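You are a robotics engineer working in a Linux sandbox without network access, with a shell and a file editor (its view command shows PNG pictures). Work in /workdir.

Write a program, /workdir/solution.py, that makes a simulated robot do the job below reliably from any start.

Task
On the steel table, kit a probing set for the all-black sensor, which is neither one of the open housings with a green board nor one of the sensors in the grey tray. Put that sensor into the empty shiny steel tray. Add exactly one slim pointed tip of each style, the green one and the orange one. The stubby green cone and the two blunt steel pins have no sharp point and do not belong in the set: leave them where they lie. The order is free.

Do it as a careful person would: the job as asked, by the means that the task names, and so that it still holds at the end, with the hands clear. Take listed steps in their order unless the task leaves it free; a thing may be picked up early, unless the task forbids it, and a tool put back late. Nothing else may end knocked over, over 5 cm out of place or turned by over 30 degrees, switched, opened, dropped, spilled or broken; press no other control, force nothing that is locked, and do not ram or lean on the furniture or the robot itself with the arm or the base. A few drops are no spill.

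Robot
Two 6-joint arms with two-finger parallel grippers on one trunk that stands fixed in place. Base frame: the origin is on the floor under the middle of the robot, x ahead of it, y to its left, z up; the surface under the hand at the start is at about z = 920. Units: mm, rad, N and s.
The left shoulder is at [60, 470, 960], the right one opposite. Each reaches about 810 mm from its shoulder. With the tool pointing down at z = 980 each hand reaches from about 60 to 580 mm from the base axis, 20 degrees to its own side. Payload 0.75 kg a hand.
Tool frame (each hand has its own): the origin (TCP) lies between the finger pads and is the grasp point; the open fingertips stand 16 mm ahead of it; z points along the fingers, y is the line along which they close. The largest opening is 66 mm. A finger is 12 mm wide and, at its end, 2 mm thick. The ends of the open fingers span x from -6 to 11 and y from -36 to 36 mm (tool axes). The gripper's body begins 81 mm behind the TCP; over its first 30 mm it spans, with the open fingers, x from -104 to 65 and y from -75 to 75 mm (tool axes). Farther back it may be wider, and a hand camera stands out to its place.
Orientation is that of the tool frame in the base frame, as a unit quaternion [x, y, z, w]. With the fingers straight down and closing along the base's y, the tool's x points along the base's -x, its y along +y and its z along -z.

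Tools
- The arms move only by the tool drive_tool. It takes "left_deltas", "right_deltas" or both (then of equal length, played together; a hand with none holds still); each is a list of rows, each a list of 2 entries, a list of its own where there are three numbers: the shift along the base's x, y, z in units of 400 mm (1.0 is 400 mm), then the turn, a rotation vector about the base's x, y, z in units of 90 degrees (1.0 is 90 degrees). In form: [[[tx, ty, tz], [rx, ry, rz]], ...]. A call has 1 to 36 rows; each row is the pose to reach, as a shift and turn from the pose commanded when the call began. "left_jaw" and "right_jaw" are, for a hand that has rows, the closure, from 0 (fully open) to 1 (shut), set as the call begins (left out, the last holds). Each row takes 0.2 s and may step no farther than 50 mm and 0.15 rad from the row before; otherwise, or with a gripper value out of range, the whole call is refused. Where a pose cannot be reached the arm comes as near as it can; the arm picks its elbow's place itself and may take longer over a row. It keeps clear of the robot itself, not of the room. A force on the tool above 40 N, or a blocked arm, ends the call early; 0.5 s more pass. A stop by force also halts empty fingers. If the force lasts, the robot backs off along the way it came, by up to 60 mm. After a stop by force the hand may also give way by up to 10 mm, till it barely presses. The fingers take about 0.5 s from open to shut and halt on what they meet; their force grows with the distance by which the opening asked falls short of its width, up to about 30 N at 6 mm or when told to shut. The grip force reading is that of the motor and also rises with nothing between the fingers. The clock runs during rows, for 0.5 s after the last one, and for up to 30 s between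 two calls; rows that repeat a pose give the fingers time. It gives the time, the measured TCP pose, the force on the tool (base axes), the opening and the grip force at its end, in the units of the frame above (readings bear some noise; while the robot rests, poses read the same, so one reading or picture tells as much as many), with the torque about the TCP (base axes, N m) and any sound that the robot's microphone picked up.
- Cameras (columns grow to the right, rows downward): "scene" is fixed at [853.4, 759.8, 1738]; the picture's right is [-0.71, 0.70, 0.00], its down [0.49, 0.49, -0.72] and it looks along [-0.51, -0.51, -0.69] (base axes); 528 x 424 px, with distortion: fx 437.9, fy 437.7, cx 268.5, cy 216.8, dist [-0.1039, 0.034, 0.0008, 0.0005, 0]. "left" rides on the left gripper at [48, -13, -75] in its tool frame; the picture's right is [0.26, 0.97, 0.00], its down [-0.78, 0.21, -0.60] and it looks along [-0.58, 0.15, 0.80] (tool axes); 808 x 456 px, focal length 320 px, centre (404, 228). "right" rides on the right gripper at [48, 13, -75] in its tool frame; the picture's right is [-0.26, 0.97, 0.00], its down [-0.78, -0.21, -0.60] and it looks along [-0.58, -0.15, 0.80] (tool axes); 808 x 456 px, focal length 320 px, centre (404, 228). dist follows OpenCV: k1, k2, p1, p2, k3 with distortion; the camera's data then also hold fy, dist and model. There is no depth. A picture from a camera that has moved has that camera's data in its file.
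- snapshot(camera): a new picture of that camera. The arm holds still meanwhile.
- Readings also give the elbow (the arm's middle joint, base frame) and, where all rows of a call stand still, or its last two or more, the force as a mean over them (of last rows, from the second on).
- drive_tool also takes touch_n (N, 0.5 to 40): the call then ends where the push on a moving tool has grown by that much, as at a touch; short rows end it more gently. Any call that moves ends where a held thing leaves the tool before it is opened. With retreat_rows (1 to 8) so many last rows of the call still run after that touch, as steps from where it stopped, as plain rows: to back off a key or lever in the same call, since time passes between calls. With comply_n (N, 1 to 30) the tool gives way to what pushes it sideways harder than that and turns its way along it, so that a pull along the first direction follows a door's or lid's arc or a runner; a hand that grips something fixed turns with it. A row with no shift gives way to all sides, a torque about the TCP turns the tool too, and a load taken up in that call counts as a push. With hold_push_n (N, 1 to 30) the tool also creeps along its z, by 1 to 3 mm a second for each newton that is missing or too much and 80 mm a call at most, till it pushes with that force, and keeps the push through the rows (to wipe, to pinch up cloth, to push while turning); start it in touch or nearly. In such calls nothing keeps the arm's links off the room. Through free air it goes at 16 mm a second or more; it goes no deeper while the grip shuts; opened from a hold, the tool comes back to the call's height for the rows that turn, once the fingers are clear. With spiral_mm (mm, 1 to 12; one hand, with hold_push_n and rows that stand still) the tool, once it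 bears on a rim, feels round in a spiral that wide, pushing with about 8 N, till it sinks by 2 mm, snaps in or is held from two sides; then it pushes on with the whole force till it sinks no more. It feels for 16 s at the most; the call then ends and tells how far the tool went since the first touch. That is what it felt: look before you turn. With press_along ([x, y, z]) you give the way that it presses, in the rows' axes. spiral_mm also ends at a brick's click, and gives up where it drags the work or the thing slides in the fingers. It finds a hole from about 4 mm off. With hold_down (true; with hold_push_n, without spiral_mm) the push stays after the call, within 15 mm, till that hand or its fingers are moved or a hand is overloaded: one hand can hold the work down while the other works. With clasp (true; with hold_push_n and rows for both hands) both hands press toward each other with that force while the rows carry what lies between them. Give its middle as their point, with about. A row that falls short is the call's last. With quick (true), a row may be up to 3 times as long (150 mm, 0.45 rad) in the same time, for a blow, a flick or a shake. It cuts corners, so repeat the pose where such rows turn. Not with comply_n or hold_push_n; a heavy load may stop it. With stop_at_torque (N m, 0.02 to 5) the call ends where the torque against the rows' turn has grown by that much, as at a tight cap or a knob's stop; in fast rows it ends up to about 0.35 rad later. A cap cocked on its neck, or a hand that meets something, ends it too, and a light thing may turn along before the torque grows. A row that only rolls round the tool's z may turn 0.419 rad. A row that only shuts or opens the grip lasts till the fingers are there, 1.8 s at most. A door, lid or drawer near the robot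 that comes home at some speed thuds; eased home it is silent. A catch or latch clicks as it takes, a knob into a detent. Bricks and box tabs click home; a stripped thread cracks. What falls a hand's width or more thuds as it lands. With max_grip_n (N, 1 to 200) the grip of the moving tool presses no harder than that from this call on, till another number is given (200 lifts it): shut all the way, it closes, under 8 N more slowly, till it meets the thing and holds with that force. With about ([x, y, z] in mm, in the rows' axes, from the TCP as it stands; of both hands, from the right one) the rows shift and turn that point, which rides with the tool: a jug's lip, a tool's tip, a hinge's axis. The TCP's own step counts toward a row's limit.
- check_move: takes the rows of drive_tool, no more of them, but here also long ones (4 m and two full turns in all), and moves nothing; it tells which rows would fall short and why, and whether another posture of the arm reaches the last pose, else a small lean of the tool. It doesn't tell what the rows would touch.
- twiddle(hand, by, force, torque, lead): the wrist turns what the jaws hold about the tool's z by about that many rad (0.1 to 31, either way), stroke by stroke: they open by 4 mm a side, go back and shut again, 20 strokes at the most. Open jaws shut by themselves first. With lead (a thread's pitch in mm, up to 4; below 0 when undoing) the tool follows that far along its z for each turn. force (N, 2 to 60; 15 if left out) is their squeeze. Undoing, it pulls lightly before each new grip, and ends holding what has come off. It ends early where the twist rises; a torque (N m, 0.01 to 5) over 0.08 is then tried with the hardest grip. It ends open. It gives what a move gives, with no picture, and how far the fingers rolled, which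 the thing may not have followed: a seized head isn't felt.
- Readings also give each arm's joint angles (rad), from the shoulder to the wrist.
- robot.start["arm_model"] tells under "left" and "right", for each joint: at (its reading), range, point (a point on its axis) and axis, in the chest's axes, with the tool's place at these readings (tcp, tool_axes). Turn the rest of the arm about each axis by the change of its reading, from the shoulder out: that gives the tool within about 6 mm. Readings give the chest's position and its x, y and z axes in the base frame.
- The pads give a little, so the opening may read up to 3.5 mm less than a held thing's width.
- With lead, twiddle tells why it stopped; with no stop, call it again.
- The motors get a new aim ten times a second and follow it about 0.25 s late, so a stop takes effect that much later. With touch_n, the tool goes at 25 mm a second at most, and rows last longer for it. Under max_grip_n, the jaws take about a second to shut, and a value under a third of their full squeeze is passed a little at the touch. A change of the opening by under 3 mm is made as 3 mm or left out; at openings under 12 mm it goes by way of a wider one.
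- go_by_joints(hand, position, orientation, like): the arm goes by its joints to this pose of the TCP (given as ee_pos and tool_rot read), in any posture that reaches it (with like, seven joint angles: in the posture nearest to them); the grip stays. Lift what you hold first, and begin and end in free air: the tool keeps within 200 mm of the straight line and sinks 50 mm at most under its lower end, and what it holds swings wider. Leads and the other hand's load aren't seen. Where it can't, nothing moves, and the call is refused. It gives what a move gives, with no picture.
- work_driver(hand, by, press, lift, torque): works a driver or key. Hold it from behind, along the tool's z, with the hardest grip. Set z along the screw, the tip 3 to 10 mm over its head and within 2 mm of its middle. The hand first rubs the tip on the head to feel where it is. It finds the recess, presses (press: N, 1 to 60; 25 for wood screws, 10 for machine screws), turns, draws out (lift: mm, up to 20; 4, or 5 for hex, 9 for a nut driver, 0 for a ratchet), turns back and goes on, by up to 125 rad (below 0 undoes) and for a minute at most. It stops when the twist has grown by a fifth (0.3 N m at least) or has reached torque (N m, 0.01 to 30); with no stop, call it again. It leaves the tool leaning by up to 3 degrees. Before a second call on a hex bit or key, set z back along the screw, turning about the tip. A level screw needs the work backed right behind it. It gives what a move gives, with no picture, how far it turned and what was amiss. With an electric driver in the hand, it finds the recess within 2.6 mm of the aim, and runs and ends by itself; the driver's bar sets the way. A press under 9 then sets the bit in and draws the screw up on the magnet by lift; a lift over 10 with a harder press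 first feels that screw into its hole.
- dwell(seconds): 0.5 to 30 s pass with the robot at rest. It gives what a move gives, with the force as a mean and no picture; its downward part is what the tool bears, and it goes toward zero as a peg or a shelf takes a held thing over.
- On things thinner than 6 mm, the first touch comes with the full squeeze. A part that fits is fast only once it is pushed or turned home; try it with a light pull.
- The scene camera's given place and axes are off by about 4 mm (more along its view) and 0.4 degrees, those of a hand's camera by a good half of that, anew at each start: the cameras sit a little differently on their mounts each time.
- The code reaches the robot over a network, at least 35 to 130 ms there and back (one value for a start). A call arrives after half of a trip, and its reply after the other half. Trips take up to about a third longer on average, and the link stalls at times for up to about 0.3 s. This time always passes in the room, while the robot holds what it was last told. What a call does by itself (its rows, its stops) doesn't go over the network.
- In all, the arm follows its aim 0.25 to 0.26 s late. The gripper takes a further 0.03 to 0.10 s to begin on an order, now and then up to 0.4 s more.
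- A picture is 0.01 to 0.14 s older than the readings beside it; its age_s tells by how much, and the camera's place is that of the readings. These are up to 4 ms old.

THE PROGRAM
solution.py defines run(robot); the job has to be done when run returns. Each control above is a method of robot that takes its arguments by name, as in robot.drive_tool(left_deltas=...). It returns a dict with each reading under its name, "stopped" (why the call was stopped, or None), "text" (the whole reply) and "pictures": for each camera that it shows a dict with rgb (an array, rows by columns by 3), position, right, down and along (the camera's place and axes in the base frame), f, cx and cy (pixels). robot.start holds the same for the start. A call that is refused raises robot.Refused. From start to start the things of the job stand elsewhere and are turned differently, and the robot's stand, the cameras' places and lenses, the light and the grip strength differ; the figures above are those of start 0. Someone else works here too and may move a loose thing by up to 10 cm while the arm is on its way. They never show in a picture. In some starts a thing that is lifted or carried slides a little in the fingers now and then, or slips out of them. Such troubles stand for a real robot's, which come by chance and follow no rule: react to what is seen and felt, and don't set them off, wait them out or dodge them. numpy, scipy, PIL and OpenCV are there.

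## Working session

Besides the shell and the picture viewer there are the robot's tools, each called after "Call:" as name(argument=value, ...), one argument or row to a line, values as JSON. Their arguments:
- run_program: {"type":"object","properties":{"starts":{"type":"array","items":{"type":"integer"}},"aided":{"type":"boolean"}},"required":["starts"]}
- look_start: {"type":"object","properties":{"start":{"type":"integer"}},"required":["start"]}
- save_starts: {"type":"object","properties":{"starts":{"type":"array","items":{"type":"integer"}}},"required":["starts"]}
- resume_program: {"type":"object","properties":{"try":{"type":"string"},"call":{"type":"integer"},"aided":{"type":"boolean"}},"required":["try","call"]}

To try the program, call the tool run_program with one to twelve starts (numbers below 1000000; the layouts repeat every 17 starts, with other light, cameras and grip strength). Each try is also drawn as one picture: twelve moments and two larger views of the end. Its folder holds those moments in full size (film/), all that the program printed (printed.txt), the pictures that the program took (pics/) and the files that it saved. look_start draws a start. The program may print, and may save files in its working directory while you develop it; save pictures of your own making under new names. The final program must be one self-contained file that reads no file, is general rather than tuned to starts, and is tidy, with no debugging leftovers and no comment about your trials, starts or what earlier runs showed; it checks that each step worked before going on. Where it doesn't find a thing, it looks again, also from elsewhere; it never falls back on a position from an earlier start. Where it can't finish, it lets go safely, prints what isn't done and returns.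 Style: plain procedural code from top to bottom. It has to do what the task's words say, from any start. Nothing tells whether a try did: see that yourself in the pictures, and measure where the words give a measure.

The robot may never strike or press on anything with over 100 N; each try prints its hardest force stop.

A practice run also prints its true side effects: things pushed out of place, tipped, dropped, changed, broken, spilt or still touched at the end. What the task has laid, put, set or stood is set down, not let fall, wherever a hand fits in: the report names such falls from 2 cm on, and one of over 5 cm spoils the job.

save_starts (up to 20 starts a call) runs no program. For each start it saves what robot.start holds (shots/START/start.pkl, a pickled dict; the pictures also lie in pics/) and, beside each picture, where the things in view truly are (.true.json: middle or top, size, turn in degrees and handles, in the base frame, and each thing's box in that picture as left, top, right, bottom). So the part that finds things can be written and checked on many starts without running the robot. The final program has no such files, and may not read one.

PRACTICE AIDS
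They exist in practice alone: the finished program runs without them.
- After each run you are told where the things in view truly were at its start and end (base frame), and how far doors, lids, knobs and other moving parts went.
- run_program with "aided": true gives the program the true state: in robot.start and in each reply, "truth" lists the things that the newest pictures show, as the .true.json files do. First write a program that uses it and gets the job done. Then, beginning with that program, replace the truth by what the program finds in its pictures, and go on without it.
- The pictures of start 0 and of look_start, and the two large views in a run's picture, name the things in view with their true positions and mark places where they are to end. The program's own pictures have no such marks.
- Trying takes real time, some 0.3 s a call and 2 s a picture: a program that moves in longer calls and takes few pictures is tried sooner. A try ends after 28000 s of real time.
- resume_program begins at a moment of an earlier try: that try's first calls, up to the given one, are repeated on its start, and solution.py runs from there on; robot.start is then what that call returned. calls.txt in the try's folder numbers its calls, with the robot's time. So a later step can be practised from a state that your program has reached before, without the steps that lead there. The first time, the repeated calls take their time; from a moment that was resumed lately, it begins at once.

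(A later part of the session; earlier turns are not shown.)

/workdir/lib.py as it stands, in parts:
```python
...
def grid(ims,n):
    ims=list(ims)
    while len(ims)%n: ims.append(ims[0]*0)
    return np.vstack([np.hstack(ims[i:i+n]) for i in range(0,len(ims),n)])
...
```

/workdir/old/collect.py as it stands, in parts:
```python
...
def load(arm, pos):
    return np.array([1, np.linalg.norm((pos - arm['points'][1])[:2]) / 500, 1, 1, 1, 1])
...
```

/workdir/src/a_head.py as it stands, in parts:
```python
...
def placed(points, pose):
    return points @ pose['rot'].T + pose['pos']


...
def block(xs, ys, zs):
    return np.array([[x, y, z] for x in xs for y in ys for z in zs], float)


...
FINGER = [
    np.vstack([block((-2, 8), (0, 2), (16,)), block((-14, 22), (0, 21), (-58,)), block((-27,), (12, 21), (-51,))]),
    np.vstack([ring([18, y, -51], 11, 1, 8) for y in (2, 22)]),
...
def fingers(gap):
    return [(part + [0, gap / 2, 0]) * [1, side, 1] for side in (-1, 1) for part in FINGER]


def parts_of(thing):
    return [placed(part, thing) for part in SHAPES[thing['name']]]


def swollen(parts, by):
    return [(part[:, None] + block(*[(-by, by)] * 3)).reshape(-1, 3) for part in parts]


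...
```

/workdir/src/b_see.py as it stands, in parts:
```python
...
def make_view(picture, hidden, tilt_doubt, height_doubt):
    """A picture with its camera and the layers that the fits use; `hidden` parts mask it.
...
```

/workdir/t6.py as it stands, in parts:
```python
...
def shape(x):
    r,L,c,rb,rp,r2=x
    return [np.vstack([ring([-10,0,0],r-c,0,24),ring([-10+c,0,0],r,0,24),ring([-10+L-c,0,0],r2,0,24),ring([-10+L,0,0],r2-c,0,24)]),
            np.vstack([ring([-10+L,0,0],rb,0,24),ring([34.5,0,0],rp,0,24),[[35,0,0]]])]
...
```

```bash
cd /workdir && cat src/e_look.py src/f_task.py src/z_debug.py; cat m.py; cat lib.py
```

```text
# ---------------------------------------------------------------- looking

MIDDLE = np.array([520.0, 0.0, TABLE])      # of the part of the table that the arms can reach
LOOK_HEIGHT = TABLE + 160


def scene_view(job, picture=None):
    """A view from the scene camera, with the arms masked."""
    hidden = []
    for arm in job['arms'].values():
        pose = tool(arm)
        hidden += [placed(part, pose) for part in swollen(fingers(arm['gap']), 6) + HAND_BODY]
    return make_view(picture or job['robot'].snapshot(camera='scene')['pictures']['scene'], hidden, 0.001, 0.5)


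def hand_view(job, arm, hidden):
    """A view from a hand's camera, with the fingers, their load and the hidden parts masked."""
    picture = job['robot'].snapshot(camera=arm['hand'])['pictures'][arm['hand']]
    camera = dict(pos=np.array(picture['position']), rot=np.array([picture['right'], picture['down'], picture['along']]).T)
    camera = carried(camera, arm, tool(arm))
    picture = dict(picture, position=camera['pos'], **dict(zip(('right', 'down', 'along'), camera['rot'].T)))
    own = swollen(fingers(arm['gap']), 2) + (swollen(parts_of(arm['holds']), 3) if arm['holds'] else [])
    doubts = (0.025, 6) if arm['aligned'] else (0.07, 10)
    return make_view(picture, [placed(part, tool(arm)) for part in own] + hidden, *doubts)


def look_pose(arm, point, back, height=LOOK_HEIGHT, swing=0.0):
    """A pose from which the hand's camera sees a point on the table."""
    heading = bearing_of(arm, point) + swing
    rot = attitude(heading)
    if arm['holds']:
        rot = turn(UP * (heading + np.pi / 2 - heading_of(arm['level'][:, 1]))) @ arm['level']
    return dict(pos=np.r_[point[:2], height] - back * level_unit(heading), rot=rot)


def walls_between(tray, eye, point):
    """The walls of the tray that may hide a point from the eye."""
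    walls = []
    for axis in (0, 1):
        for side in (-1, 1):
            beyond = side * seen_from(np.array([eye, point]), tray)[:, axis] > TRAY_HALF[axis]
            if beyond[0] != beyond[1]:
                spans = [(-half - 2, half + 2) for half in TRAY_HALF]
                spans[axis] = side * TRAY_HALF[axis] + np.array([-2, 2])
                walls.append(placed(block(*spans, (0, TRAY_HEIGHT + 3)), tray))
    return walls


def rest_height(things, name, point):
    """The height of a thing's origin when it rests at this point."""
    tray = things['tray']
    inside = name != 'tray' and tray is not None and (np.abs(seen_from(point, tray)[:2]) < TRAY_HALF).all()
    return TABLE + TRAY_FLOOR * inside + TIP_RADIUS * name.endswith('tip')


def learn_from(arm, thing, height, trust):
    """Correct an arm's tilt and height by a thing that rests level at this height; returns the thing, set right."""
    before = tool(arm)
    arm['twist'] = turn(trust * uprighting(thing['rot'][:, 2])) @ arm['twist']
    thing = carried(thing, before, tool(arm))
    arm['shift'] = arm['shift'] + UP * (height - thing['pos'][2])
    thing = shifted(thing, UP * (height - thing['pos'][2]))
    return dict(thing, rot=turn(uprighting(thing['rot'][:, 2])) @ thing['rot'])


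def move_tray(things, tray):
    """Note where the tray is now, and with it all that lies in it."""
    old = things['tray']
    if old is not None:
        if tray['rot'][:, 0] @ old['rot'][:, 0] < 0:
            tray = dict(tray, rot=turn(UP * np.pi) @ tray['rot'])
        for name in kitted(things):
            things[name] = carried(things[name], old, tray)
    things['tray'] = tray


def kitted(things):
    return [name for name in KIT if things['tray'] and things[name] and in_tray(things['tray'], things[name])]


def see_tray(job, arm):
    """Find the tray near its known place in the hand's camera; the first time, align the arm by it."""
    things = job['things']
    known = things['tray']
    view = hand_view(job, arm, swollen([part for name in kitted(things) for part in parts_of(things[name])], 3))
    matches = track(view, known, resting(view, TABLE))
    tray = best_of(view, matches, 0.55, 0.25)
    if tray is None:
        matches += find_trays(view, known['pos'], 130)
        tray = best_of(view, matches, 0.58, 0.4)
    debug_look(job, arm, view, known, tray, matches)  # DEBUG
    if tray is None:
        return False
    tray = learn_from(arm, tray, TABLE, min(tray['share'], 0.7) if arm['aligned'] else 1.0)
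    swing = wrapped(2 * (heading_of(known['rot'][:, 0]) - heading_of(tray['rot'][:, 0]))) / 2
    hand = tool(arm)['pos']
    shift = known['pos'] - hand - turn(UP * swing) @ (tray['pos'] - hand)
    if not arm['aligned'] and abs(swing) < 0.2 and np.linalg.norm(shift) < 45:
        arm['twist'], arm['shift'] = turn(UP * swing) @ arm['twist'], arm['shift'] + shift
    else:
        move_tray(things, tray)
    arm['aligned'] = True
    debug_arm(arm)  # DEBUG
    return True


def see_thing(job, arm, name):
    """Find the sensor or a tip near its known place in the hand's camera."""
    things = job['things']
    known = things[name]
    eye = placed(np.array([48.0, 0, -75]), tool(arm))
    view = hand_view(job, arm, walls_between(things['tray'], eye, known['pos']))
    height = rest_height(things, name, known['pos'])
    if name == 'sensor':
        matches = track(view, known, resting(view, height))
        thing = best_of(view, matches, 0.55, 0.35)
        if thing is None:
            matches += find_sensors(view, known['pos'], 130)
            thing = best_of(view, matches, 0.58, 0.55)
    else:
        matches = find_tips(view, name, known['pos'], 150, height)
        thing = best_of(view, matches, 0.74, 0.6)
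    debug_look(job, arm, view, known, thing, matches)  # DEBUG
    if thing is not None:
        things[name] = learn_from(arm, thing, rest_height(things, name, thing['pos']), 0.5 * thing['share'] * (name == 'sensor'))
        debug_arm(arm)  # DEBUG
    return thing is not None


def look_for(job, arm, name):
    """Look at the tray or a thing from up to three sides till it is seen."""
    for swing, height in ((0, LOOK_HEIGHT), (0.7, LOOK_HEIGHT + 30), (-0.7, LOOK_HEIGHT + 30)):
        travel(job, arm, look_pose(arm, job['things'][name]['pos'], 150 if name in ('tray', 'sensor') else 90, height, swing))
        if see_tray(job, arm) if name == 'tray' else see_thing(job, arm, name):
            return True
    return False


def find_missing(job, view, centre, radius):
    """Search a wide view for all that has no known place."""
    things = job['things']
    for name in [name for name in things if things[name] is None]:
        if name == 'tray':
            matches, least = find_trays(view, centre, min(radius, 330)), (0.47, 0.5)
        elif name == 'sensor':
            matches, least = find_sensors(view, centre, radius), (0.55, 0.7)
        else:
            matches, least = find_tips(view, name, centre, radius, TABLE + TIP_RADIUS), (0.45, 0.7)
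        for match in matches:
            match['score'] -= 0.15 * sum(np.linalg.norm((match['pos'] - place)[:2]) < 40 for place in job['misled'][name])
        match = best_of(view, matches, *least)
        debug_look(job, None, view, None, match, matches)  # DEBUG
        if match is not None:
            match = shifted(match, UP * (rest_height(things, name, match['pos']) - match['pos'][2]))
            things[name] = dict(match, rot=turn(uprighting(match['rot'][:, 2])) @ match['rot'])


def search(job):
    """Search for all that has no known place: with the scene camera, then across the table with each hand's."""
    robot, things = job['robot'], job['things']
    for arm in job['arms'].values():
        park(robot, arm)
    find_missing(job, scene_view(job), MIDDLE, 520)
    for arm in job['arms'].values():
        inward = -np.sign(arm['shoulder'][1])
        for heading in inward * np.array([0.35, 0.75, 1.1]):
            if None not in things.values():
                break
            drive(robot, arm, dict(pos=arm['shoulder'] + 330 * level_unit(heading) + UP * 170, rot=attitude(heading)))
            find_missing(job, hand_view(job, arm, []), np.r_[(arm['shoulder'] + 520 * level_unit(heading))[:2], TABLE], 220)
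        park(robot, arm)

# ---------------------------------------------------------------- picking and placing

STAND_OFF = 50.0                            # of the last look before the fingers go round a thing


def holding(arm):
    least, most = GRIPS[arm['holds']['name']]['held']
    return least <= arm['gap'] <= most


def close_in(job, arm, name):
    """Bring the open fingers round a thing, looking before each step; returns whether they are there."""
    robot, things = job['robot'], job['things']
    grasp = None
    for _ in range(6):
        grasp = grasp or plan_grasp(arm, things, name)
        if grasp is None:
            return False
        print('  grasp', grasp['pos'].round(), 'lean', np.degrees(np.arccos(-grasp['rot'][2, 2])).round(), 'cost', round(grasp['cost'], 1))  # DEBUG
        thing = things[name]
        start = shifted(grasp, -STAND_OFF * grasp['rot'][:, 2])
        near = np.linalg.norm(start['pos'] - tool(arm)['pos']) < STAND_OFF + 15
        if not (drive(robot, arm, start, 20) if near else travel(job, arm, start)):
            return False
        if not see_thing(job, arm, name):
            if not look_for(job, arm, name):
                return False
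            grasp = None
            continue
        grasp, thing = carried(grasp, thing, things[name]), things[name]
        off = seen_from(grasp['pos'], tool(arm)) - UP * STAND_OFF
        askew = np.linalg.norm(turn_between(tool(arm)['rot'], grasp['rot']))
        print('  off', off.round(1), round(askew, 2))  # DEBUG
        if np.linalg.norm(off) > 16 or askew > 0.25:
            grasp = None
            continue
        press = 1.5 * (name != 'sensor')
        if not drive(robot, arm, shifted(grasp, -UP * press), 12, touching=True):
            return False
        see_thing(job, arm, name)
        grasp = carried(grasp, thing, things[name])
        off = seen_from(grasp['pos'], tool(arm))
        print('  off at grasp', off.round(1))  # DEBUG
        if (np.abs(off) < [5, 9, 4.5]).all():
            return True
    return False


def pick(job, arm, name):
    """Pinch a thing and lift it; returns whether it is held."""
    robot, things = job['robot'], job['things']
    set_fingers(robot, arm, GRIPS[name]['opening'])
    if not close_in(job, arm, name):
        return False
    set_fingers(robot, arm, 0)
    pose = tool(arm)
    thing = things[name]
    thing = shifted(thing, -pose['rot'][:, 1] * seen_from(grip_point(thing), pose)[1])
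    arm['holds'] = dict(thing, pos=seen_from(thing['pos'], pose), rot=pose['rot'].T @ thing['rot'])
    arm['level'], arm['source'] = pose['rot'], pose
    print('  gripped', name, arm['gap'])  # DEBUG
    return holding(arm) and rise(robot, arm, pose['pos'][2] + 45) and holding(arm)


def let_go(job, arm):
    """Open the fingers a little, note where the thing should now lie, and lift the hand off it."""
    robot, things, held, pose = job['robot'], job['things'], arm['holds'], tool(arm)
    name = held['name']
    pos, rot = placed(held['pos'], pose), pose['rot'] @ held['rot']
    things[name] = dict(name=name, pos=np.r_[pos[:2], rest_height(things, name, pos)], rot=turn(uprighting(rot[:, 2])) @ rot)
    set_fingers(robot, arm, RELEASE)
    arm['holds'] = None
    rise(robot, arm, max(pose['pos'][2] + 45, TABLE + 95))


def set_down(job, arm, pose):
    """Lower the held thing to a pose and on till what is under it bears the arm."""
    robot = job['robot']
    for deeper in (4, 9, 14):
        goal = shifted(pose, -UP * deeper)
        if not drive(robot, arm, goal, 12, touching=True) or tool(arm)['pos'][2] - goal['pos'][2] > 4:
            break
    print('  set down at', (tool(arm)['pos'] - pose['pos']).round(1), deeper, arm['gap'])  # DEBUG


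def deliver(job, arm):
    """Carry the held thing over the tray and set it down in it; returns whether it got there."""
    things, name = job['things'], arm['holds']['name']
    height = TABLE + TRAY_HEIGHT + 28 + hang(arm, arm['level'])
    for attempt, swing in enumerate((0, 0, 0.6, -0.6, 0)):
        arrived = travel(job, arm, look_pose(arm, things['tray']['pos'], 135, height + 15 * attempt, swing))
        if not holding(arm):
            return False
        if not arrived or not see_tray(job, arm):
            continue
        tray, place = things['tray'], plan_place(arm, things, name, RELEASE)
        if place is None:
            return False
        print('  place', seen_from(place['pos'], tray).round(), 'lean', np.degrees(np.arccos(-place['rot'][2, 2])).round(), 'cost', round(place['cost'], 1))  # DEBUG
        arrived = travel(job, arm, shifted(place, UP * (height - place['pos'][2])))
        if not holding(arm):
            return False
        if arrived and (see_tray(job, arm) or attempt > 0) and np.linalg.norm(things['tray']['pos'] - tray['pos']) < 18:
            set_down(job, arm, carried(place, tray, things['tray']))
            return True
    return False


def kit(job, name):
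    """One attempt at getting a thing into the tray, with the arm that is nearer to it."""
    robot, things = job['robot'], job['things']
    arm, other = sorted(job['arms'].values(), key=lambda arm: np.linalg.norm(things[name]['pos'] - arm['shoulder']))
    park(robot, other)
    for sought in [name] if arm['aligned'] else ['tray', name]:
        if not look_for(job, arm, sought):
            job['misled'][sought].append(things[sought]['pos'])
            things[sought] = None
            return
    if name in kitted(things):
        return
    if pick(job, arm, name) and not deliver(job, arm) and holding(arm):
        travel(job, arm, shifted(arm['source'], UP * 30))
        set_down(job, arm, arm['source'])
    if arm['holds']:
        let_go(job, arm)
    check_tray(job, arm)


def check_tray(job, arm):
    """See that the tray holds all that it should."""
    things = job['things']
    if not look_for(job, arm, 'tray'):
        things['tray'] = None
        return
    for name in kitted(things):
        if not see_thing(job, arm, name) and not look_for(job, arm, name):
            things[name] = None


def run(robot):
    things = dict.fromkeys(('tray',) + KIT)
    arms = {hand: make_arm(robot.start, hand) for hand in ('left', 'right')}
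    job = dict(robot=robot, arms=arms, things=things, misled={name: [] for name in things})
    debug_start(job)  # DEBUG
    find_missing(job, scene_view(job, robot.start['pictures']['scene']), MIDDLE, 520)
    tries = dict.fromkeys(KIT, 0)
    while True:
        left = [name for name in KIT if name not in kitted(things) and tries[name] < 5]
        if not left:
            break
        name = min(left, key=lambda name: tries[name] // 3)
        tries[name] += 1
        print('=== kit', name, tries[name])  # DEBUG
        if things['tray'] is None or things[name] is None:
            search(job)
        if things['tray'] is not None and things[name] is not None:
            kit(job, name)
    for arm in arms.values():
        park(robot, arm)
    missing = [name for name in KIT if name not in kitted(things)]
    debug_end(job, tries)  # DEBUG
    print('Not in the tray: ' + ', '.join(missing) if missing else 'The sensor and both tips lie in the tray.')

# DEBUG HELPERS
DBG = dict(n=0, truth=None, log=[], clock=0)
np.set_printoptions(suppress=True, precision=2, linewidth=200)


def debug_start(job):
    DBG['truth'] = job['robot'].start.get('truth')
    import time
    DBG['t0'] = time.process_time()


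def debug_reply(arm, reply):
    DBG['clock'] = reply['clock']
    force = np.linalg.norm(reply[arm['hand'] + '_wrist_force'])
    DBG['force'] = max(DBG.get('force', 0), force)
    if 'sound' in reply['text'].lower() or 'thud' in reply['text'].lower():
        print('   SOUND', [l for l in reply['text'].split('\n') if 'sound' in l.lower() or 'thud' in l.lower()])


def debug_arm(arm):
    print('      twist', np.degrees(turn_between(np.eye(3), arm['twist'])).round(1), 'shift', arm['shift'].round(1))


def debug_look(job, arm, view, known, found, matches):
    import pickle
    DBG['n'] += 1
    best = sorted(matches, key=lambda m: -m['score'])[:3]
    name = (known or found or (matches[0] if matches else dict(name='?')))['name']
    text = f"  look {DBG['n']} t={DBG['clock']:.0f} {arm['hand'] if arm else 'wide'} {name}: "
    if found:
        text += f"{found['pos'].round(1)} yaw {np.degrees(heading_of(found['rot'][:, 0])):.0f} tilt {np.degrees(np.linalg.norm(uprighting(found['rot'][:, 2]))):.1f} score {found['score']:.2f} share {found['share']:.2f}"
        if known:
            text += f" moved {(found['pos'] - known['pos']).round(1)}"
    else:
        text += 'NONE ' + ' '.join(f"{m['score']:.2f}/{m['share']:.2f}/{m.get('darker', 0):.2f}" for m in best)
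    print(text)
    image = np.ascontiguousarray((view['rgb'][..., ::-1] * (0.6 + 0.4 * view['clear'][..., None])).astype(np.uint8))
    for thing, colour in ((known, (255, 200, 0)), (found or (best[0] if best else None), (0, 255, 0) if found else (0, 0, 255))):
        if thing:
            for u in project(view, edges_of(view, thing)[0]):
                cv2.circle(image, tuple(np.round(u).astype(int)), 1, colour, -1)
    cv2.putText(image, f"{DBG['n']} {name}", (8, 22), 0, 0.7, (0, 255, 255), 2)
    cv2.imwrite(f"look{DBG['n']:02d}.jpg", image)
    keep = {k: view[k] for k in ('pos', 'axes', 'focal', 'centre', 'dist', 'tilt_doubt', 'height_doubt')}
    DBG['log'].append(dict(n=DBG['n'], view=keep, png=cv2.imencode('.png', view['rgb'])[1], clear=np.packbits(view['clear'] > 0), known=known, found=found,
                           tool=arm and tool(arm), holds=arm and arm['holds'], gap=arm and arm['gap'], things=dict(job['things'])))
    pickle.dump(DBG['log'][-1], open(f"look{DBG['n']:02d}.pkl", 'wb'))


def debug_end(job, tries):
    import time
    tray = job['things']['tray']
    print('END', list(tries.values()), 'looks', DBG['n'], 'clock', DBG['clock'], 'force', round(DBG.get('force', 0)), 'cpu', round(time.process_time() - DBG['t0']),
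          [seen_from(job['things'][n]['pos'], tray)[:2].round().tolist() for n in KIT if tray and job['things'][n]])
import sys,cv2,numpy as np,glob
run=sys.argv[1];ns=[int(a) for a in sys.argv[2:]]
ims=[]
for n in ns:
    im=cv2.imread(f'runs/{run}/look{n:02d}.jpg');o=np.zeros((456,808,3),np.uint8);o[:im.shape[0],:im.shape[1]]=im
    ims.append(o)
c=2 if len(ims)<=4 else 3
while len(ims)%c: ims.append(ims[0]*0)
g=np.vstack([np.hstack(ims[i:i+c]) for i in range(0,len(ims),c)])
if c==3: g=cv2.resize(g,None,fx=.8,fy=.8,interpolation=cv2.INTER_AREA)
cv2.imwrite('z.png',g)
import pickle,json,time,glob,os,sys
for _f in ('a_head','b_see'): exec(compile(open(f'/workdir/src/{_f}.py').read(),_f,'exec'))
np.set_printoptions(suppress=True,precision=2,linewidth=190)
def tool_of(c,h):
    sg=1 if h=='left' else -1
    Rt=np.array([[0.2575*sg,0.966,0.0],[-0.775,0.2065*sg,-0.597],[-0.577,0.154*sg,0.802]])
    T=Rotation.from_matrix(np.array([c['right'],c['down'],c['along']]).T@Rt).as_matrix()
    return dict(pos=np.array(c['position'])-T@np.array([47.7,-12.7*sg,-75]),rot=T)
def loadpic(p):
    c=json.load(open(p[:-4]+'.json'));c['rgb']=cv2.imread(p)[...,::-1].copy();return c
def handview(c,h,gap=66):
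    t=tool_of(c,h);v=make_view(c,[placed(p,t) for p in swollen(fingers(gap),2)],.07,8);v['tool']=t;return v
def draw(v,things,scale=1):
    im=np.ascontiguousarray(cv2.resize(v['rgb'][...,::-1],None,fx=scale,fy=scale,interpolation=cv2.INTER_CUBIC))
    for t in things:
        p,n,_=edges_of(v,t)
        for u in (project(v,p)+.5)*scale-.5: cv2.circle(im,tuple(np.round(u).astype(int)),0 if scale==1 else 1,(255,0,255),-1)
    return im
def grid(ims,n):
    ims=list(ims)
    while len(ims)%n: ims.append(ims[0]*0)
    return np.vstack([np.hstack(ims[i:i+n]) for i in range(0,len(ims),n)])
def yaw(t): return round(np.degrees(heading_of(t['rot'][:,0])),1)
```

```bash
cd /workdir && ls runs runs/008_start5 | head -100 && cat runs/008_start5/printed.txt | cut -c1-200 | head -190
```

```text
runs:
002_start0
003_start1
004_start1
005_start7
006_start0
006_start10
006_start15
006_start4
007_start5
008_start0
008_start5

runs/008_start5:
calls.txt
film
film.png
look01.jpg
look01.pkl
look02.jpg
look02.pkl
look03.jpg
look03.pkl
look04.jpg
look04.pkl
look05.jpg
look05.pkl
look06.jpg
look06.pkl
look07.jpg
look07.pkl
look08.jpg
look08.pkl
look09.jpg
look09.pkl
look10.jpg
look10.pkl
look11.jpg
look11.pkl
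look12.jpg
look12.pkl
look13.jpg
look13.pkl
look14.jpg
look14.pkl
look15.jpg
look15.pkl
look16.jpg
look16.pkl
look17.jpg
look17.pkl
look18.jpg
look18.pkl
look19.jpg
look19.pkl
look20.jpg
look20.pkl
look21.jpg
look21.pkl
look22.jpg
look22.pkl
look23.jpg
look23.pkl
look24.jpg
look24.pkl
look25.jpg
look25.pkl
look26.jpg
look26.pkl
look27.jpg
look27.pkl
look28.jpg
look28.pkl
look29.jpg
look29.pkl
look30.jpg
look30.pkl
look31.jpg
look31.pkl
look32.jpg
look32.pkl
look33.jpg
look33.pkl
look34.jpg
look34.pkl
look35.jpg
look35.pkl
look36.jpg
look36.pkl
look37.jpg
look37.pkl
look38.jpg
look38.pkl
look39.jpg
look39.pkl
look40.jpg
look40.pkl
look41.jpg
look41.pkl
look42.jpg
  look 1 t=0 wide tray: [416.5 110.2 919.6] yaw 112 tilt 0.0 score 0.59 share 1.00
  look 2 t=0 wide sensor: [671.3 276.7 919.9] yaw 78 tilt 0.0 score 0.75 share 1.00
  look 3 t=0 wide green tip: [462.  -82.2 928. ] yaw 92 tilt 0.0 score 0.80 share 1.00
  look 4 t=0 wide orange tip: [562.1 -82.1 928.1] yaw 95 tilt 0.0 score 0.58 share 1.00
=== kit sensor 1
   move r 12 [ 330. -470. 1110.] miss [ 0.2  0.3 -4. ] [-0.5  0.5 -0.1] stretch 442.0 gap 66.0
   move l 16 [ 311.  217. 1080.] miss [ 0.2  2.1 -0.1] [-0.4  0.2  0.1] stretch 479.0 gap 66.0
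  look 5 t=9 left tray: [413.1 119.  917.7] yaw 113 tilt 1.6 score 0.65 share 0.62 moved [-3.4  8.8 -2.3]
      twist [-0.9 -1.3 -1.2] shift [ 2.  -4.1 -1.6]
   move l 7 [ 528.  322. 1080.] miss [ 2.6  2.1 -1.4] [0.2 0.2 0.5] stretch 579.0 gap 66.0
  look 6 t=12 left sensor: [681.8 270.7 919.7] yaw 78 tilt 0.6 score 0.63 share 1.00 moved [10.4 -6.  -0.3]
      twist [-0.7 -1.1 -1.2] shift [ 2.  -4.1 -0.6]
  grasp [679. 272. 991.] lean 38.0 cost 0.1
   move l 9 [ 650.  283. 1031.] miss [-1.3 -0.6 -2.6] [-0.1  0.4 -0.4] stretch 548.0 gap 44.0
  look 7 t=16 left sensor: [676.3 269.1 920. ] yaw 78 tilt 1.9 score 0.63 share 0.52 moved [-4.8 -2.1  0. ]
      twist [-0.4 -0.7 -1.2] shift [ 2.  -4.1 -0.4]
  off [ 0.8 -2.1 -4.1] 0.02
   move l 4 [673. 271. 991.] miss [-1.3 -0.8 -0.6] [ 0.2  0.1 -0.4] stretch 555.0 gap 44.0
  look 8 t=18 left sensor: [676.  270.3 920.1] yaw 77 tilt 3.9 score 0.59 share 0.54 moved [0.4 0.6 0.1]
      twist [ 0.1  0.3 -1.2] shift [ 2.  -4.1 -0.5]
  off at grasp [-0.3  2.1 -0.6]
  gripped sensor 17.5
   move l 3 [ 672.  269. 1036.] miss [-1.1 -0.1 -2.2] [-0.1  0.3  0.2] stretch 572.0 gap 17.5
   move l 2 [ 671.  269. 1068.] miss [-1.6  1.1  7.2] [ 0.1 -0.4 -0. ] stretch 579.0 gap 17.5
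   move l 12 [ 321.  206. 1069.] miss [-0.4 -0.9  1.5] [-0.5 -0.1 -0.2] stretch 366.0 gap 17.5
  look 9 t=26 left tray: [412.9 108.  914. ] yaw 112 tilt 1.5 score 0.74 share 0.35 moved [-3.6 -2.3 -6. ]
      twist [ 0.  -0.3 -1.2] shift [ 2.  -4.1  4.5]
  place [36.  9. 73.] lean 37.0 cost 1.5
   move l 6 [ 393.  138. 1069.] miss [-0.6  1.  -0.1] [ 0.1 -0.2  0.2] stretch 444.0 gap 17.5
  look 10 t=28 left tray: [413.2 106.1 919.6] yaw 112 tilt 1.1 score 0.74 share 0.28 moved [-1.1 -1.7 -0.4]
      twist [-0.2 -0.4 -1.2] shift [ 2.  -4.1  4.7]
   move l 7 [392. 135. 989.] miss [ 1.  -1.4  9.3] [-1.2 -0.9 -0.2] stretch 402.0 gap 17.5
  set down at [ 1.  -1.4  5.3] 4 17.5
   move l 3 [ 392.  134. 1043.] miss [-2.2 -0.2  1.7] [ 0.2 -0.1 -0.6] stretch 427.0 gap 32.5
   move l 8 [ 309.  213. 1080.] miss [ 0.9 -0.5  0. ] [-0.5 -0.8  0.1] stretch 475.0 gap 32.5
  look 11 t=37 left tray: [413.2 112.6 925.8] yaw 111 tilt 1.8 score 0.64 share 0.39 moved [-0.3  7.2  5.8]
      twist [-0.3 -1.1 -1.2] shift [ 2.  -4.1 -2.5]
  look 12 t=37 left sensor: [390.2 135.8 927. ] yaw 29 tilt 0.9 score 0.59 share 0.61 moved [-6.2 -2.1  5. ]
      twist [-0.3 -0.8 -1.2] shift [ 2.  -4.1 -7.1]
=== kit green tip 1
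   move l 8 [ 330.  470. 1110.] miss [0.6 1.1 0.5] [-0.  -0.4 -0.1] stretch 448.0 gap 32.5
   move r 13 [ 337.  -16. 1080.] miss [-0.3 -1.  -2.7] [-0.3 -0.5  0.3] stretch 581.0 gap 66.0
  look 13 t=43 right tray: [404.7 133.4 922.6] yaw 115 tilt 3.1 score 0.68 share 0.69 moved [-10.4  21.    2.6]
      twist [-3.  1. -3.] shift [ 5.6 -9.1  6. ]
   move r 4 [ 397. -145. 1080.] miss [ 2.  -0.6 -1.7] [-0.1 -0.2 -0.2] stretch 558.0 gap 66.0
  look 14 t=45 right green tip: [463.4 -84.7 928.5] yaw 91 tilt 0.1 score 0.90 share 1.00 moved [ 1.4 -2.5  0.5]
      twist [-3.  1. -3.] shift [ 5.6 -9.1  5.5]
  grasp [463. -82. 936.] lean 6.0 cost 0.5
   move r 8 [ 462.  -87. 1015.] miss [ 1.9  0.8 -0.2] [ 0.4 -1.  -0.1] stretch 580.0 gap 38.0
   move r 1 [462. -87. 986.] miss [ 0.1 -1.2 -7.4] [-0.4  0.7 -0.2] stretch 576.0 gap 38.0
  look 15 t=50 right green tip: [462.1 -85.7 932.8] yaw 90 tilt 0.4 score 0.95 share 1.00 moved [-1.3 -1.1  4.8]
      twist [-3.  1. -3.] shift [ 5.6 -9.1  0.8]
  off [ -1.6   0.7 -12.1] 0.02
   move r 4 [462. -84. 935.] miss [-0.5 -1.7  5.1] [ 0.1  0.  -0.1] stretch 562.0 gap 38.8
  look 16 t=52 right green tip: [462.9 -84.7 927.5] yaw 89 tilt 0.3 score 0.94 share 1.00 moved [ 0.8  1.1 -0.5]
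      twist [-3.  1. -3.] shift [ 5.6 -9.1  1.2]
  off at grasp [-2.4 -1.2  4.4]
  gripped green tip 13.6
   move r 3 [458. -83. 985.] miss [3.3 1.9 1. ] [ 0.5 -1.1 -0.5] stretch 577.0 gap 13.6
   move r 2 [ 462.  -81. 1018.] miss [-0.7 -0.5  6.4] [ 0.3 -0.5  0.2] stretch 578.0 gap 13.6
   move r 8 [ 345.   -3. 1018.] miss [1.1 1.3 2.2] [-0.1 -0.4  0.1] stretch 581.0 gap 13.6
  look 17 t=59 right tray: NONE 0.68/0.12/0.00 0.68/0.12/0.00 0.65/0.12/0.00
   move r 1 [ 345.   -3. 1033.] miss [-0.8 -0.6 -0.6] [-0.5  0.2 -0.2] stretch 580.0 gap 13.6
  look 18 t=60 right tray: NONE 0.68/0.14/0.00 0.68/0.14/0.00 0.68/0.14/0.00
   move r 8 [ 422.  -22. 1048.] miss [-0.3 -0.3  3.4] [ 0.2 -0.8 -0.2] stretch 580.0 gap 13.6
  look 19 t=63 right tray: [415.6 105.1 919.2] yaw 111 tilt 3.3 score 0.77 share 0.37 moved [ 0.5 -7.3 -0.8]
      twist [-1.8  1.  -3. ] shift [ 5.6 -9.1 -0.7]
  place [-63.  45.  23.] lean 15.0 cost 12.7
   move r 10 [ 396.   33. 1018.] miss [0.8 0.6 1.9] [ 0.1 -0.  -0.2] stretch 579.0 gap 13.6
  look 20 t=67 right tray: NONE 0.79/0.24/0.00 0.79/0.24/0.00 0.79/0.24/0.00
   move r 7 [396.  33. 939.] miss [1.  1.3 5.2] [ 0.5 -0.5  0.1] stretch 579.0 gap 13.6
  set down at [1.  1.3 1.2] 4 13.6
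   move r 4 [ 397.   35. 1015.] miss [0.7 0.4 4.2] [ 0.2 -0.5 -0.2] stretch 582.0 gap 31.6
   move r 3 [ 337.  -20. 1080.] miss [-2.   1.1  3.9] [ 0.8 -0.2  0.2] stretch 580.0 gap 31.6
  look 21 t=74 right tray: [416.5 116.1 913.6] yaw 113 tilt 3.1 score 0.65 share 0.38 moved [ 1.   8.2 -6.4]
      twist [-2.9  0.8 -3. ] shift [ 5.6 -9.1  8.1]
  look 22 t=74 right sensor: NONE 0.66/0.32/1.20 0.66/0.32/1.20 0.66/0.32/1.20
   move r 1 [ 319.    4. 1080.] miss [-0.9 -1.6 -2.2] [-0.4 -0.   0.1] stretch 578.0 gap 31.6
  look 23 t=76 right sensor: [404.7 141.3 910.7] yaw 37 tilt 3.5 score 0.62 share 0.66 moved [ 13.9   6.2 -11.3]
      twist [-2.1  1.6 -3. ] shift [ 5.6 -9.1 18.6]
  look 24 t=76 right green tip: NONE 0.73/0.50/0.00 0.73/0.50/0.00 0.72/0.50/0.00
   move r 2 [ 352.  -36. 1080.] miss [ 1.1 -1.8 -2.1] [-0.2 -0.2 -0.3] stretch 582.0 gap 31.6
  look 25 t=77 right green tip: [417.3  60.5 913.7] yaw 45 tilt 2.1 score 0.75 share 0.90 moved [ 14.8  21.9 -16.3]
      twist [-2.1  1.6 -3. ] shift [ 5.6 -9.1 34.9]
=== kit orange tip 1
   move r 5 [ 491. -137. 1080.] miss [ 0.2 -0.8 -0.5] [-0.2  0.2  0.1] stretch 582.0 gap 31.6
  look 26 t=79 right orange tip: [572.4 -79.3 945.6] yaw 88 tilt 1.8 score 0.87 share 0.69 moved [10.2  2.8 17.6]
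      twist [-2.1  1.6 -3. ] shift [ 5.6 -9.1 17.3]
  grasp [571. -80. 936.] lean 29.0 cost 8.0
   move r 9 [ 563. -103. 1001.] miss [-0.8 -1.4 -4.1] [-0.1  0.3 -0. ] stretch 576.0 gap 37.6
   move r 1 [ 563. -103.  980.] miss [ 0.7 -1.3 -3.4] [-0.3  0.4 -0.4] stretch 569.0 gap 37.6
  look 27 t=85 right orange tip: [565.3 -87.3 947.1] yaw 89 tilt 1.2 score 0.95 share 1.00 moved [-7.  -8.  19.1]
      twist [-2.1  1.6 -3. ] shift [ 5.6 -9.1 -1.8]
  off [ -4.1   4.3 -24. ] 0.03
  grasp [565. -89. 936.] lean 33.0 cost 7.4
   move r 2 [ 560. -116.  978.] miss [-0.5 -0.5 -0.7] [-0.4 -0.2  0.4] stretch 568.0 gap 37.6
  look 28 t=86 right orange tip: [566.6 -88.4 929.5] yaw 89 tilt 0.8 score 0.93 share 1.00 moved [ 1.3 -1.1  1.5]
      twist [-2.1  1.6 -3. ] shift [ 5.6 -9.1 -3.3]
  off [-1.2 -1.8 -2. ] 0.02
   move r 5 [566. -90. 935.] miss [ 2.3 -1.5  5.4] [ 0.5 -0.2 -0.1] stretch 572.0 gap 37.8
  look 29 t=88 right orange tip: [565.6 -85.9 926.7] yaw -95 tilt 0.4 score 0.74 share 1.00 moved [-1.   2.5 -1.3]
      twist [-2.1  1.6 -3. ] shift [ 5.6 -9.1 -2. ]
  off at grasp [-3.2  3.5  8.3]
  grasp [566. -84. 936.] lean 33.0 cost 7.4
   move r 33 [573. -58. 978.] miss [-104.9  -82.5  -42.6] [12.5 -1.1 -3.8] stretch 764.0 gap 37.7
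  look 30 t=97 right orange tip: NONE 
   move r 4 [ 468. -140. 1000.] miss [-2.5  4.  -3.4] [0.5 1.6 1.1] stretch 581.0 gap 37.6
   move r 24 [ 494. -140. 1080.] miss [-2.  -0.1 -1.5] [-0.1  0.5 -0.2] stretch 578.0 gap 37.6
  look 31 t=105 right orange tip: [563.3 -86.2 925.1] yaw 90 tilt 0.4 score 0.86 share 0.78 moved [-2.3 -0.3 -2.9]
      twist [-2.1  1.6 -3. ] shift [ 5.6 -9.1  0.9]
  grasp [563. -88. 936.] lean 33.0 cost 7.2
   move r 10 [ 558. -115.  999.] miss [  1.4  -0.  -25.8] [-1.   1.6 -0.1] stretch 573.0 gap 37.6
   move r 1 [ 558. -115.  978.] miss [ 1.1 -0.3  4.5] [ 0.4 -0.7 -0.2] stretch 566.0 gap 37.6
  look 32 t=109 right orange tip: [567.  -88.4 931.7] yaw 89 tilt 0.8 score 0.93 share 1.00 moved [ 3.6 -2.1  3.7]
      twist [-2.1  1.6 -3. ] shift [ 5.6 -9.1 -2.8]
  off [ 2.  -2.1 -0.1] 0.02
   move r 5 [566. -90. 935.] miss [ 5.6 -6.   6.3] [-0.3 -1.1  0.1] stretch 571.0 gap 38.2
  look 33 t=111 right orange tip: [565.7 -86.  927. ] yaw -93 tilt 0.3 score 0.76 share 0.85 moved [-1.3  2.4 -1. ]
      twist [-2.1  1.6 -3. ] shift [ 5.6 -9.1 -1.8]
  off at grasp [-6.3  7.8 10.5]
  grasp [566. -84. 936.] lean 33.0 cost 7.2
   move r 33 [572. -57. 978.] miss [-109.4  -81.7  -43.4] [12.4 -1.7 -3. ] stretch 763.0 gap 37.4
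  look 34 t=120 right orange tip: NONE 
   move r 4 [ 463. -139.  999.] miss [-0.2 -0.5 -0.5] [ 0.3  1.  -0.2] stretch 579.0 gap 37.6
   move r 24 [ 494. -140. 1080.] miss [-1.5 -0.7 -0.8] [-0.2  0.2 -0.1] stretch 578.0 gap 37.6
  look 35 t=128 right orange tip: [564.  -86.  924.4] yaw 90 tilt 0.5 score 0.87 share 0.75 moved [-1.7  0.1 -3.6]
      twist [-2.1  1.6 -3. ] shift [ 5.6 -9.1  1.8]
  grasp [563. -88. 936.] lean 33.0 cost 7.3
   move r 10 [ 559. -115. 1000.] miss [ 1.4 -0.6 -7. ] [-0.3  0.2 -0.2] stretch 573.0 gap 37.6
   move r 1 [ 559. -115.  978.] miss [0.2 0.3 3.6] [ 0.3 -0.  -0.1] stretch 566.0 gap 37.6
  look 36 t=132 right orange tip: [566.7 -88.1 932.8] yaw 89 tilt 0.9 score 0.94 share 1.00 moved [ 2.7 -2.2  4.8]
      twist [-2.1  1.6 -3. ] shift [ 5.6 -9.1 -3. ]
  off [ 1.4 -2.7 -2.1] 0.03
   move r 5 [566. -90. 935.] miss [ 6.5 -7.2  6.5] [-0.4 -1.4 -0.4] stretch 570.0 gap 37.9
  look 37 t=134 right orange tip: [566.  -86.6 926.8] yaw 88 tilt 0.6 score 0.86 share 0.78 moved [-0.8  1.5 -1.2]
      twist [-2.1  1.6 -3. ] shift [ 5.6 -9.1 -1.8]
  off at grasp [-3.2  8.9  8.8]
   move r 4 [ 573.  -97. 1017.] miss [-1.2 -2.   4.6] [-0.8 -1.   0.5] stretch 579.0 gap 37.6
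   move r 10 [ 339.  -15. 1080.] miss [ 4.9 -3.1 -1.4] [-1.1 -0.8 -0.5] stretch 579.0 gap 37.6
  look 38 t=139 right tray: [411.7 104.5 919.3] yaw 110 tilt 2.6 score 0.64 share 0.42 moved [-5.6 -8.1 -0.7]
      twist [-1.3  0.8 -3. ] shift [ 5.6 -9.1 -3.7]
  look 39 t=139 right sensor: NONE 0.68/0.27/0.94 0.68/0.27/0.94 0.68/0.27/0.94
   move r 1 [ 328.    8. 1080.] miss [ 1.   1.4 -3.1] [-0.3  0.2 -0.1] stretch 580.0 gap 37.6
  look 40 t=140 right sensor: [396.2 136.8 914.6] yaw 39 tilt 2.0 score 0.60 share 0.66 moved [-4.9 -1.8 -7.4]
      twist [-0.7  0.7 -3. ] shift [ 5.6 -9.1  2.1]
  look 41 t=140 right green tip: [398.6  37.7 935.7] yaw 44 tilt 1.0 score 0.90 share 1.00 moved [-12.1 -16.9   5.7]
      twist [-0.7  0.7 -3. ] shift [ 5.6 -9.1 -3.5]
=== kit orange tip 2
   move r 7 [ 494. -141. 1080.] miss [-0.6 -0.1 -4.4] [-0.3  0.7 -0. ] stretch 580.0 gap 37.6
  look 42 t=143 right orange tip: [565.  -82.8 926.8] yaw 90 tilt 0.3 score 0.85 share 0.72 moved [-1.   3.8 -1.2]
      twist [-0.7  0.7 -3. ] shift [ 5.6 -9.1 -2.3]
  grasp [564. -85. 936.] lean 38.0 cost 8.6
   move r 11 [ 559. -115.  999.] miss [ 0.9 -0.2 -5.3] [ 0.1  0.1 -0.1] stretch 569.0 gap 37.6
   move r 1 [ 559. -115.  976.] miss [ 0.9 -0.3 -3.2] [ 0.1 -0.1 -0.3] stretch 562.0 gap 37.6
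  look 43 t=149 right orange tip: [567.9 -88.  929.7] yaw 88 tilt 0.9 score 0.96 share 1.00 moved [ 2.9 -5.1  1.7]
      twist [-0.7  0.7 -3. ] shift [ 5.6 -9.1 -4. ]
  off [ 0.7 -2.5 -6.5] 0.02
   move r 4 [567. -90. 935.] miss [ 3.1 -5.7  5. ] [-0.4 -0.7 -0.4] stretch 566.0 gap 37.8
  look 44 t=151 right orange tip: [566.5 -86.  926.1] yaw 89 tilt 2.1 score 0.81 share 1.00 moved [-1.4  2.  -1.9]
      twist [-0.7  0.7 -3. ] shift [ 5.6 -9.1 -2.2]
  off at grasp [-2.3  5.8  8.2]
  grasp [566. -88. 936.] lean 38.0 cost 8.6
   move r 3 [ 560. -118.  976.] miss [1.5 0.6 2.9] [ 0.1 -0.7 -0.5] stretch 559.0 gap 37.6
  look 45 t=152 right orange tip: [568.1 -87.7 930.1] yaw 88 tilt 1.1 score 0.94 share 1.00 moved [ 1.6 -1.7  2.1]
      twist [-0.7  0.7 -3. ] shift [ 5.6 -9.1 -4.3]
  off [ 2.4  0.4 -0.8] 0.01
   move r 5 [567. -90. 935.] miss [ 1.8 -3.3  4.8] [ 0.4 -0.1 -0.2] stretch 566.0 gap 37.8
  look 46 t=154 right orange tip: [566.8 -86.3 926.1] yaw -96 tilt 0.6 score 0.75 share 1.00 moved [-1.3  1.4 -1.9]
      twist [-0.7  0.7 -3. ] shift [ 5.6 -9.1 -2.4]
  off at grasp [-4.1  3.2  9.7]
  grasp [568. -84. 936.] lean 38.0 cost 8.6
   move r 34 [576. -54. 976.] miss [-106.4  -84.8  -40.1] [17.1 -4.8 -3.7] stretch 782.0 gap 37.4
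  look 47 t=163 right orange tip: NONE 
   move r 5 [ 469. -139.  999.] miss [-2.6  3.3 -2. ] [0.2 1.4 0.8] stretch 579.0 gap 37.6
   move r 24 [ 495. -141. 1080.] miss [-0.5 -3.1 -2.4] [-0.7 -0.  -0.6] stretch 580.0 gap 37.6
  look 48 t=172 right orange tip: [565.2 -82.8 927.7] yaw 90 tilt 0.1 score 0.85 share 0.60 moved [-1.5  3.5 -0.3]
      twist [-0.7  0.7 -3. ] shift [ 5.6 -9.1 -2.1]
  grasp [565. -85. 936.] lean 38.0 cost 8.7
   move r 11 [ 559. -115.  999.] miss [  1.3  -1.6 -21. ] [-1.2  1.8 -0. ] stretch 569.0 gap 37.6
   move r 1 [ 559. -115.  976.] miss [ 0.6  0.3 -0.3] [ 0.1 -0.4 -0.1] stretch 562.0 gap 37.6
  look 49 t=176 right orange tip: [567.9 -87.8 930.1] yaw 88 tilt 1.1 score 0.93 share 1.00 moved [ 2.6 -5.   2.1]
      twist [-0.7  0.7 -3. ] shift [ 5.6 -9.1 -4.2]
  off [ 2.6 -2.3 -4.9] 0.03
   move r 4 [567. -90. 935.] miss [ 6.1 -6.5  4.9] [-0.4 -1.2 -0.3] stretch 566.0 gap 38.2
  look 50 t=178 right orange tip: [566.5 -87.  926.3] yaw -94 tilt 0.4 score 0.78 share 0.82 moved [-1.3  0.8 -1.7]
      twist [-0.7  0.7 -3. ] shift [ 5.6 -9.1 -2.5]
  off at grasp [-6.   8.  10.4]
  grasp [567. -85. 936.] lean 38.0 cost 8.7
   move r 34 [575. -55. 976.] miss [-113.7  -83.1  -41.4] [16.5 -4.1 -3.6] stretch 780.0 gap 37.3
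  look 51 t=186 right orange tip: NONE 
```

View /workdir/start0/pics/000_scene.png

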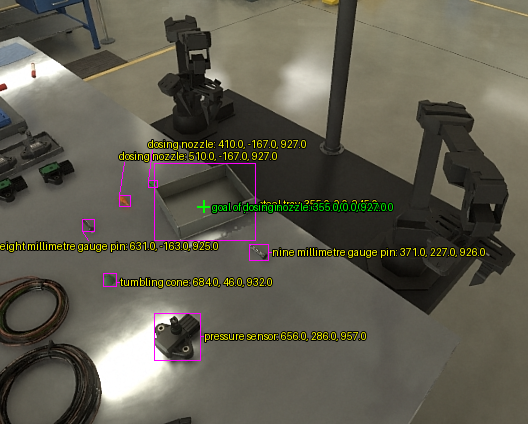

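```bash
cd /workdir && python m.py 008_start5 5 7 9 14 15 16 17 28 29
```

```text
(no output)
```

View /workdir/z.png

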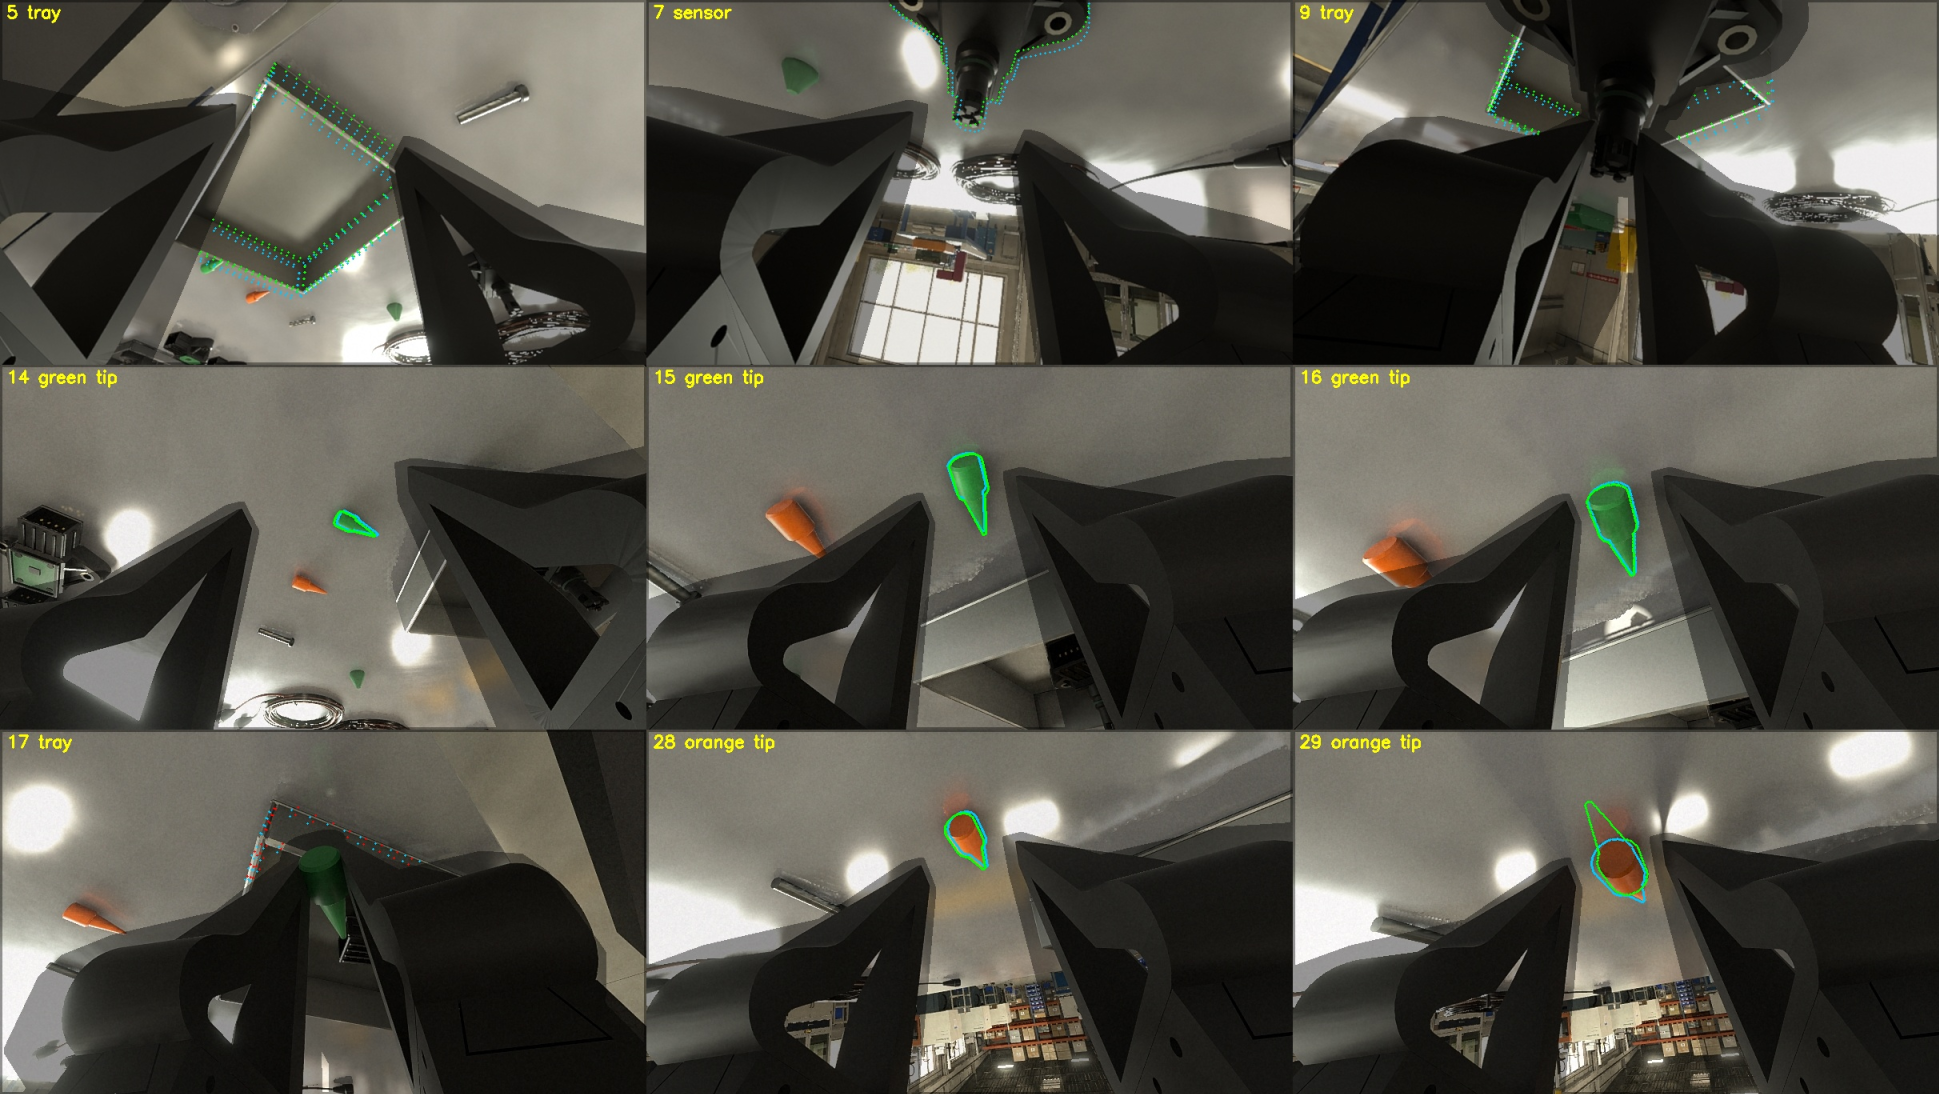

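```bash
cd /workdir && cat >> lib.py <<'EOF'
def loadlook(run,n,remask=True):
    d=pickle.load(open(f'/workdir/runs/{run}/look{n:02d}.pkl','rb'))
    k=d['view'];rgb=cv2.imdecode(d['png'],1)
    pic=dict(rgb=rgb,position=k['pos'],right=k['axes'][0],down=k['axes'][1],along=k['axes'][2],f=k['focal'][0],fy=k['focal'][1],cx=k['centre'][0]+.5,cy=k['centre'][1]+.5,dist=k['dist'])
    hidden=[]
    if d['tool']:
        hidden=[placed(p,d['tool']) for p in swollen(fingers(d['gap']),2)+(swollen(parts_of(d['holds']),3) if d['holds'] else [])]
    v=make_view(pic,hidden,k['tilt_doubt'],k['height_doubt'])
    if not remask: v['clear']=np.unpackbits(d['clear'])[:rgb.shape[0]*rgb.shape[1]].reshape(rgb.shape[:2]).astype(np.float32)
    return v,d
EOF
python - <<'EOF'
import re
p='/workdir/src/a_head.py';t=open(p).read()
t=t.replace("np.vstack([block((-2, 8), (0, 2), (16,)), block((-14, 22), (0, 21), (-58,)), block((-27,), (12, 21), (-51,))]),","np.vstack([block((-2, 8), (0, 2), (16,)), block((-14, 22), (0, 21), (-58,))]),")
open(p,'w').write(t)
EOF
cat > t12.py <<'EOF'
from lib import *
ims=[]
for run,n in [('008_start5',5),('008_start5',9),('008_start5',14),('008_start5',16),('008_start5',17),('008_start5',20)]:
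    v,d=loadlook(run,n)
    im=(np.clip(v['rgb'][...,::-1].astype(float)**.6*10,0,255)).astype(np.uint8)
    c,_=cv2.findContours(np.uint8(v['clear']),cv2.RETR_LIST,cv2.CHAIN_APPROX_NONE);im=np.ascontiguousarray(im);cv2.drawContours(im,c,-1,(0,0,255),1)
    ims.append(im)
cv2.imwrite('z.png',grid(ims,2))
EOF
python t12.py
```

```text
(no output)
```

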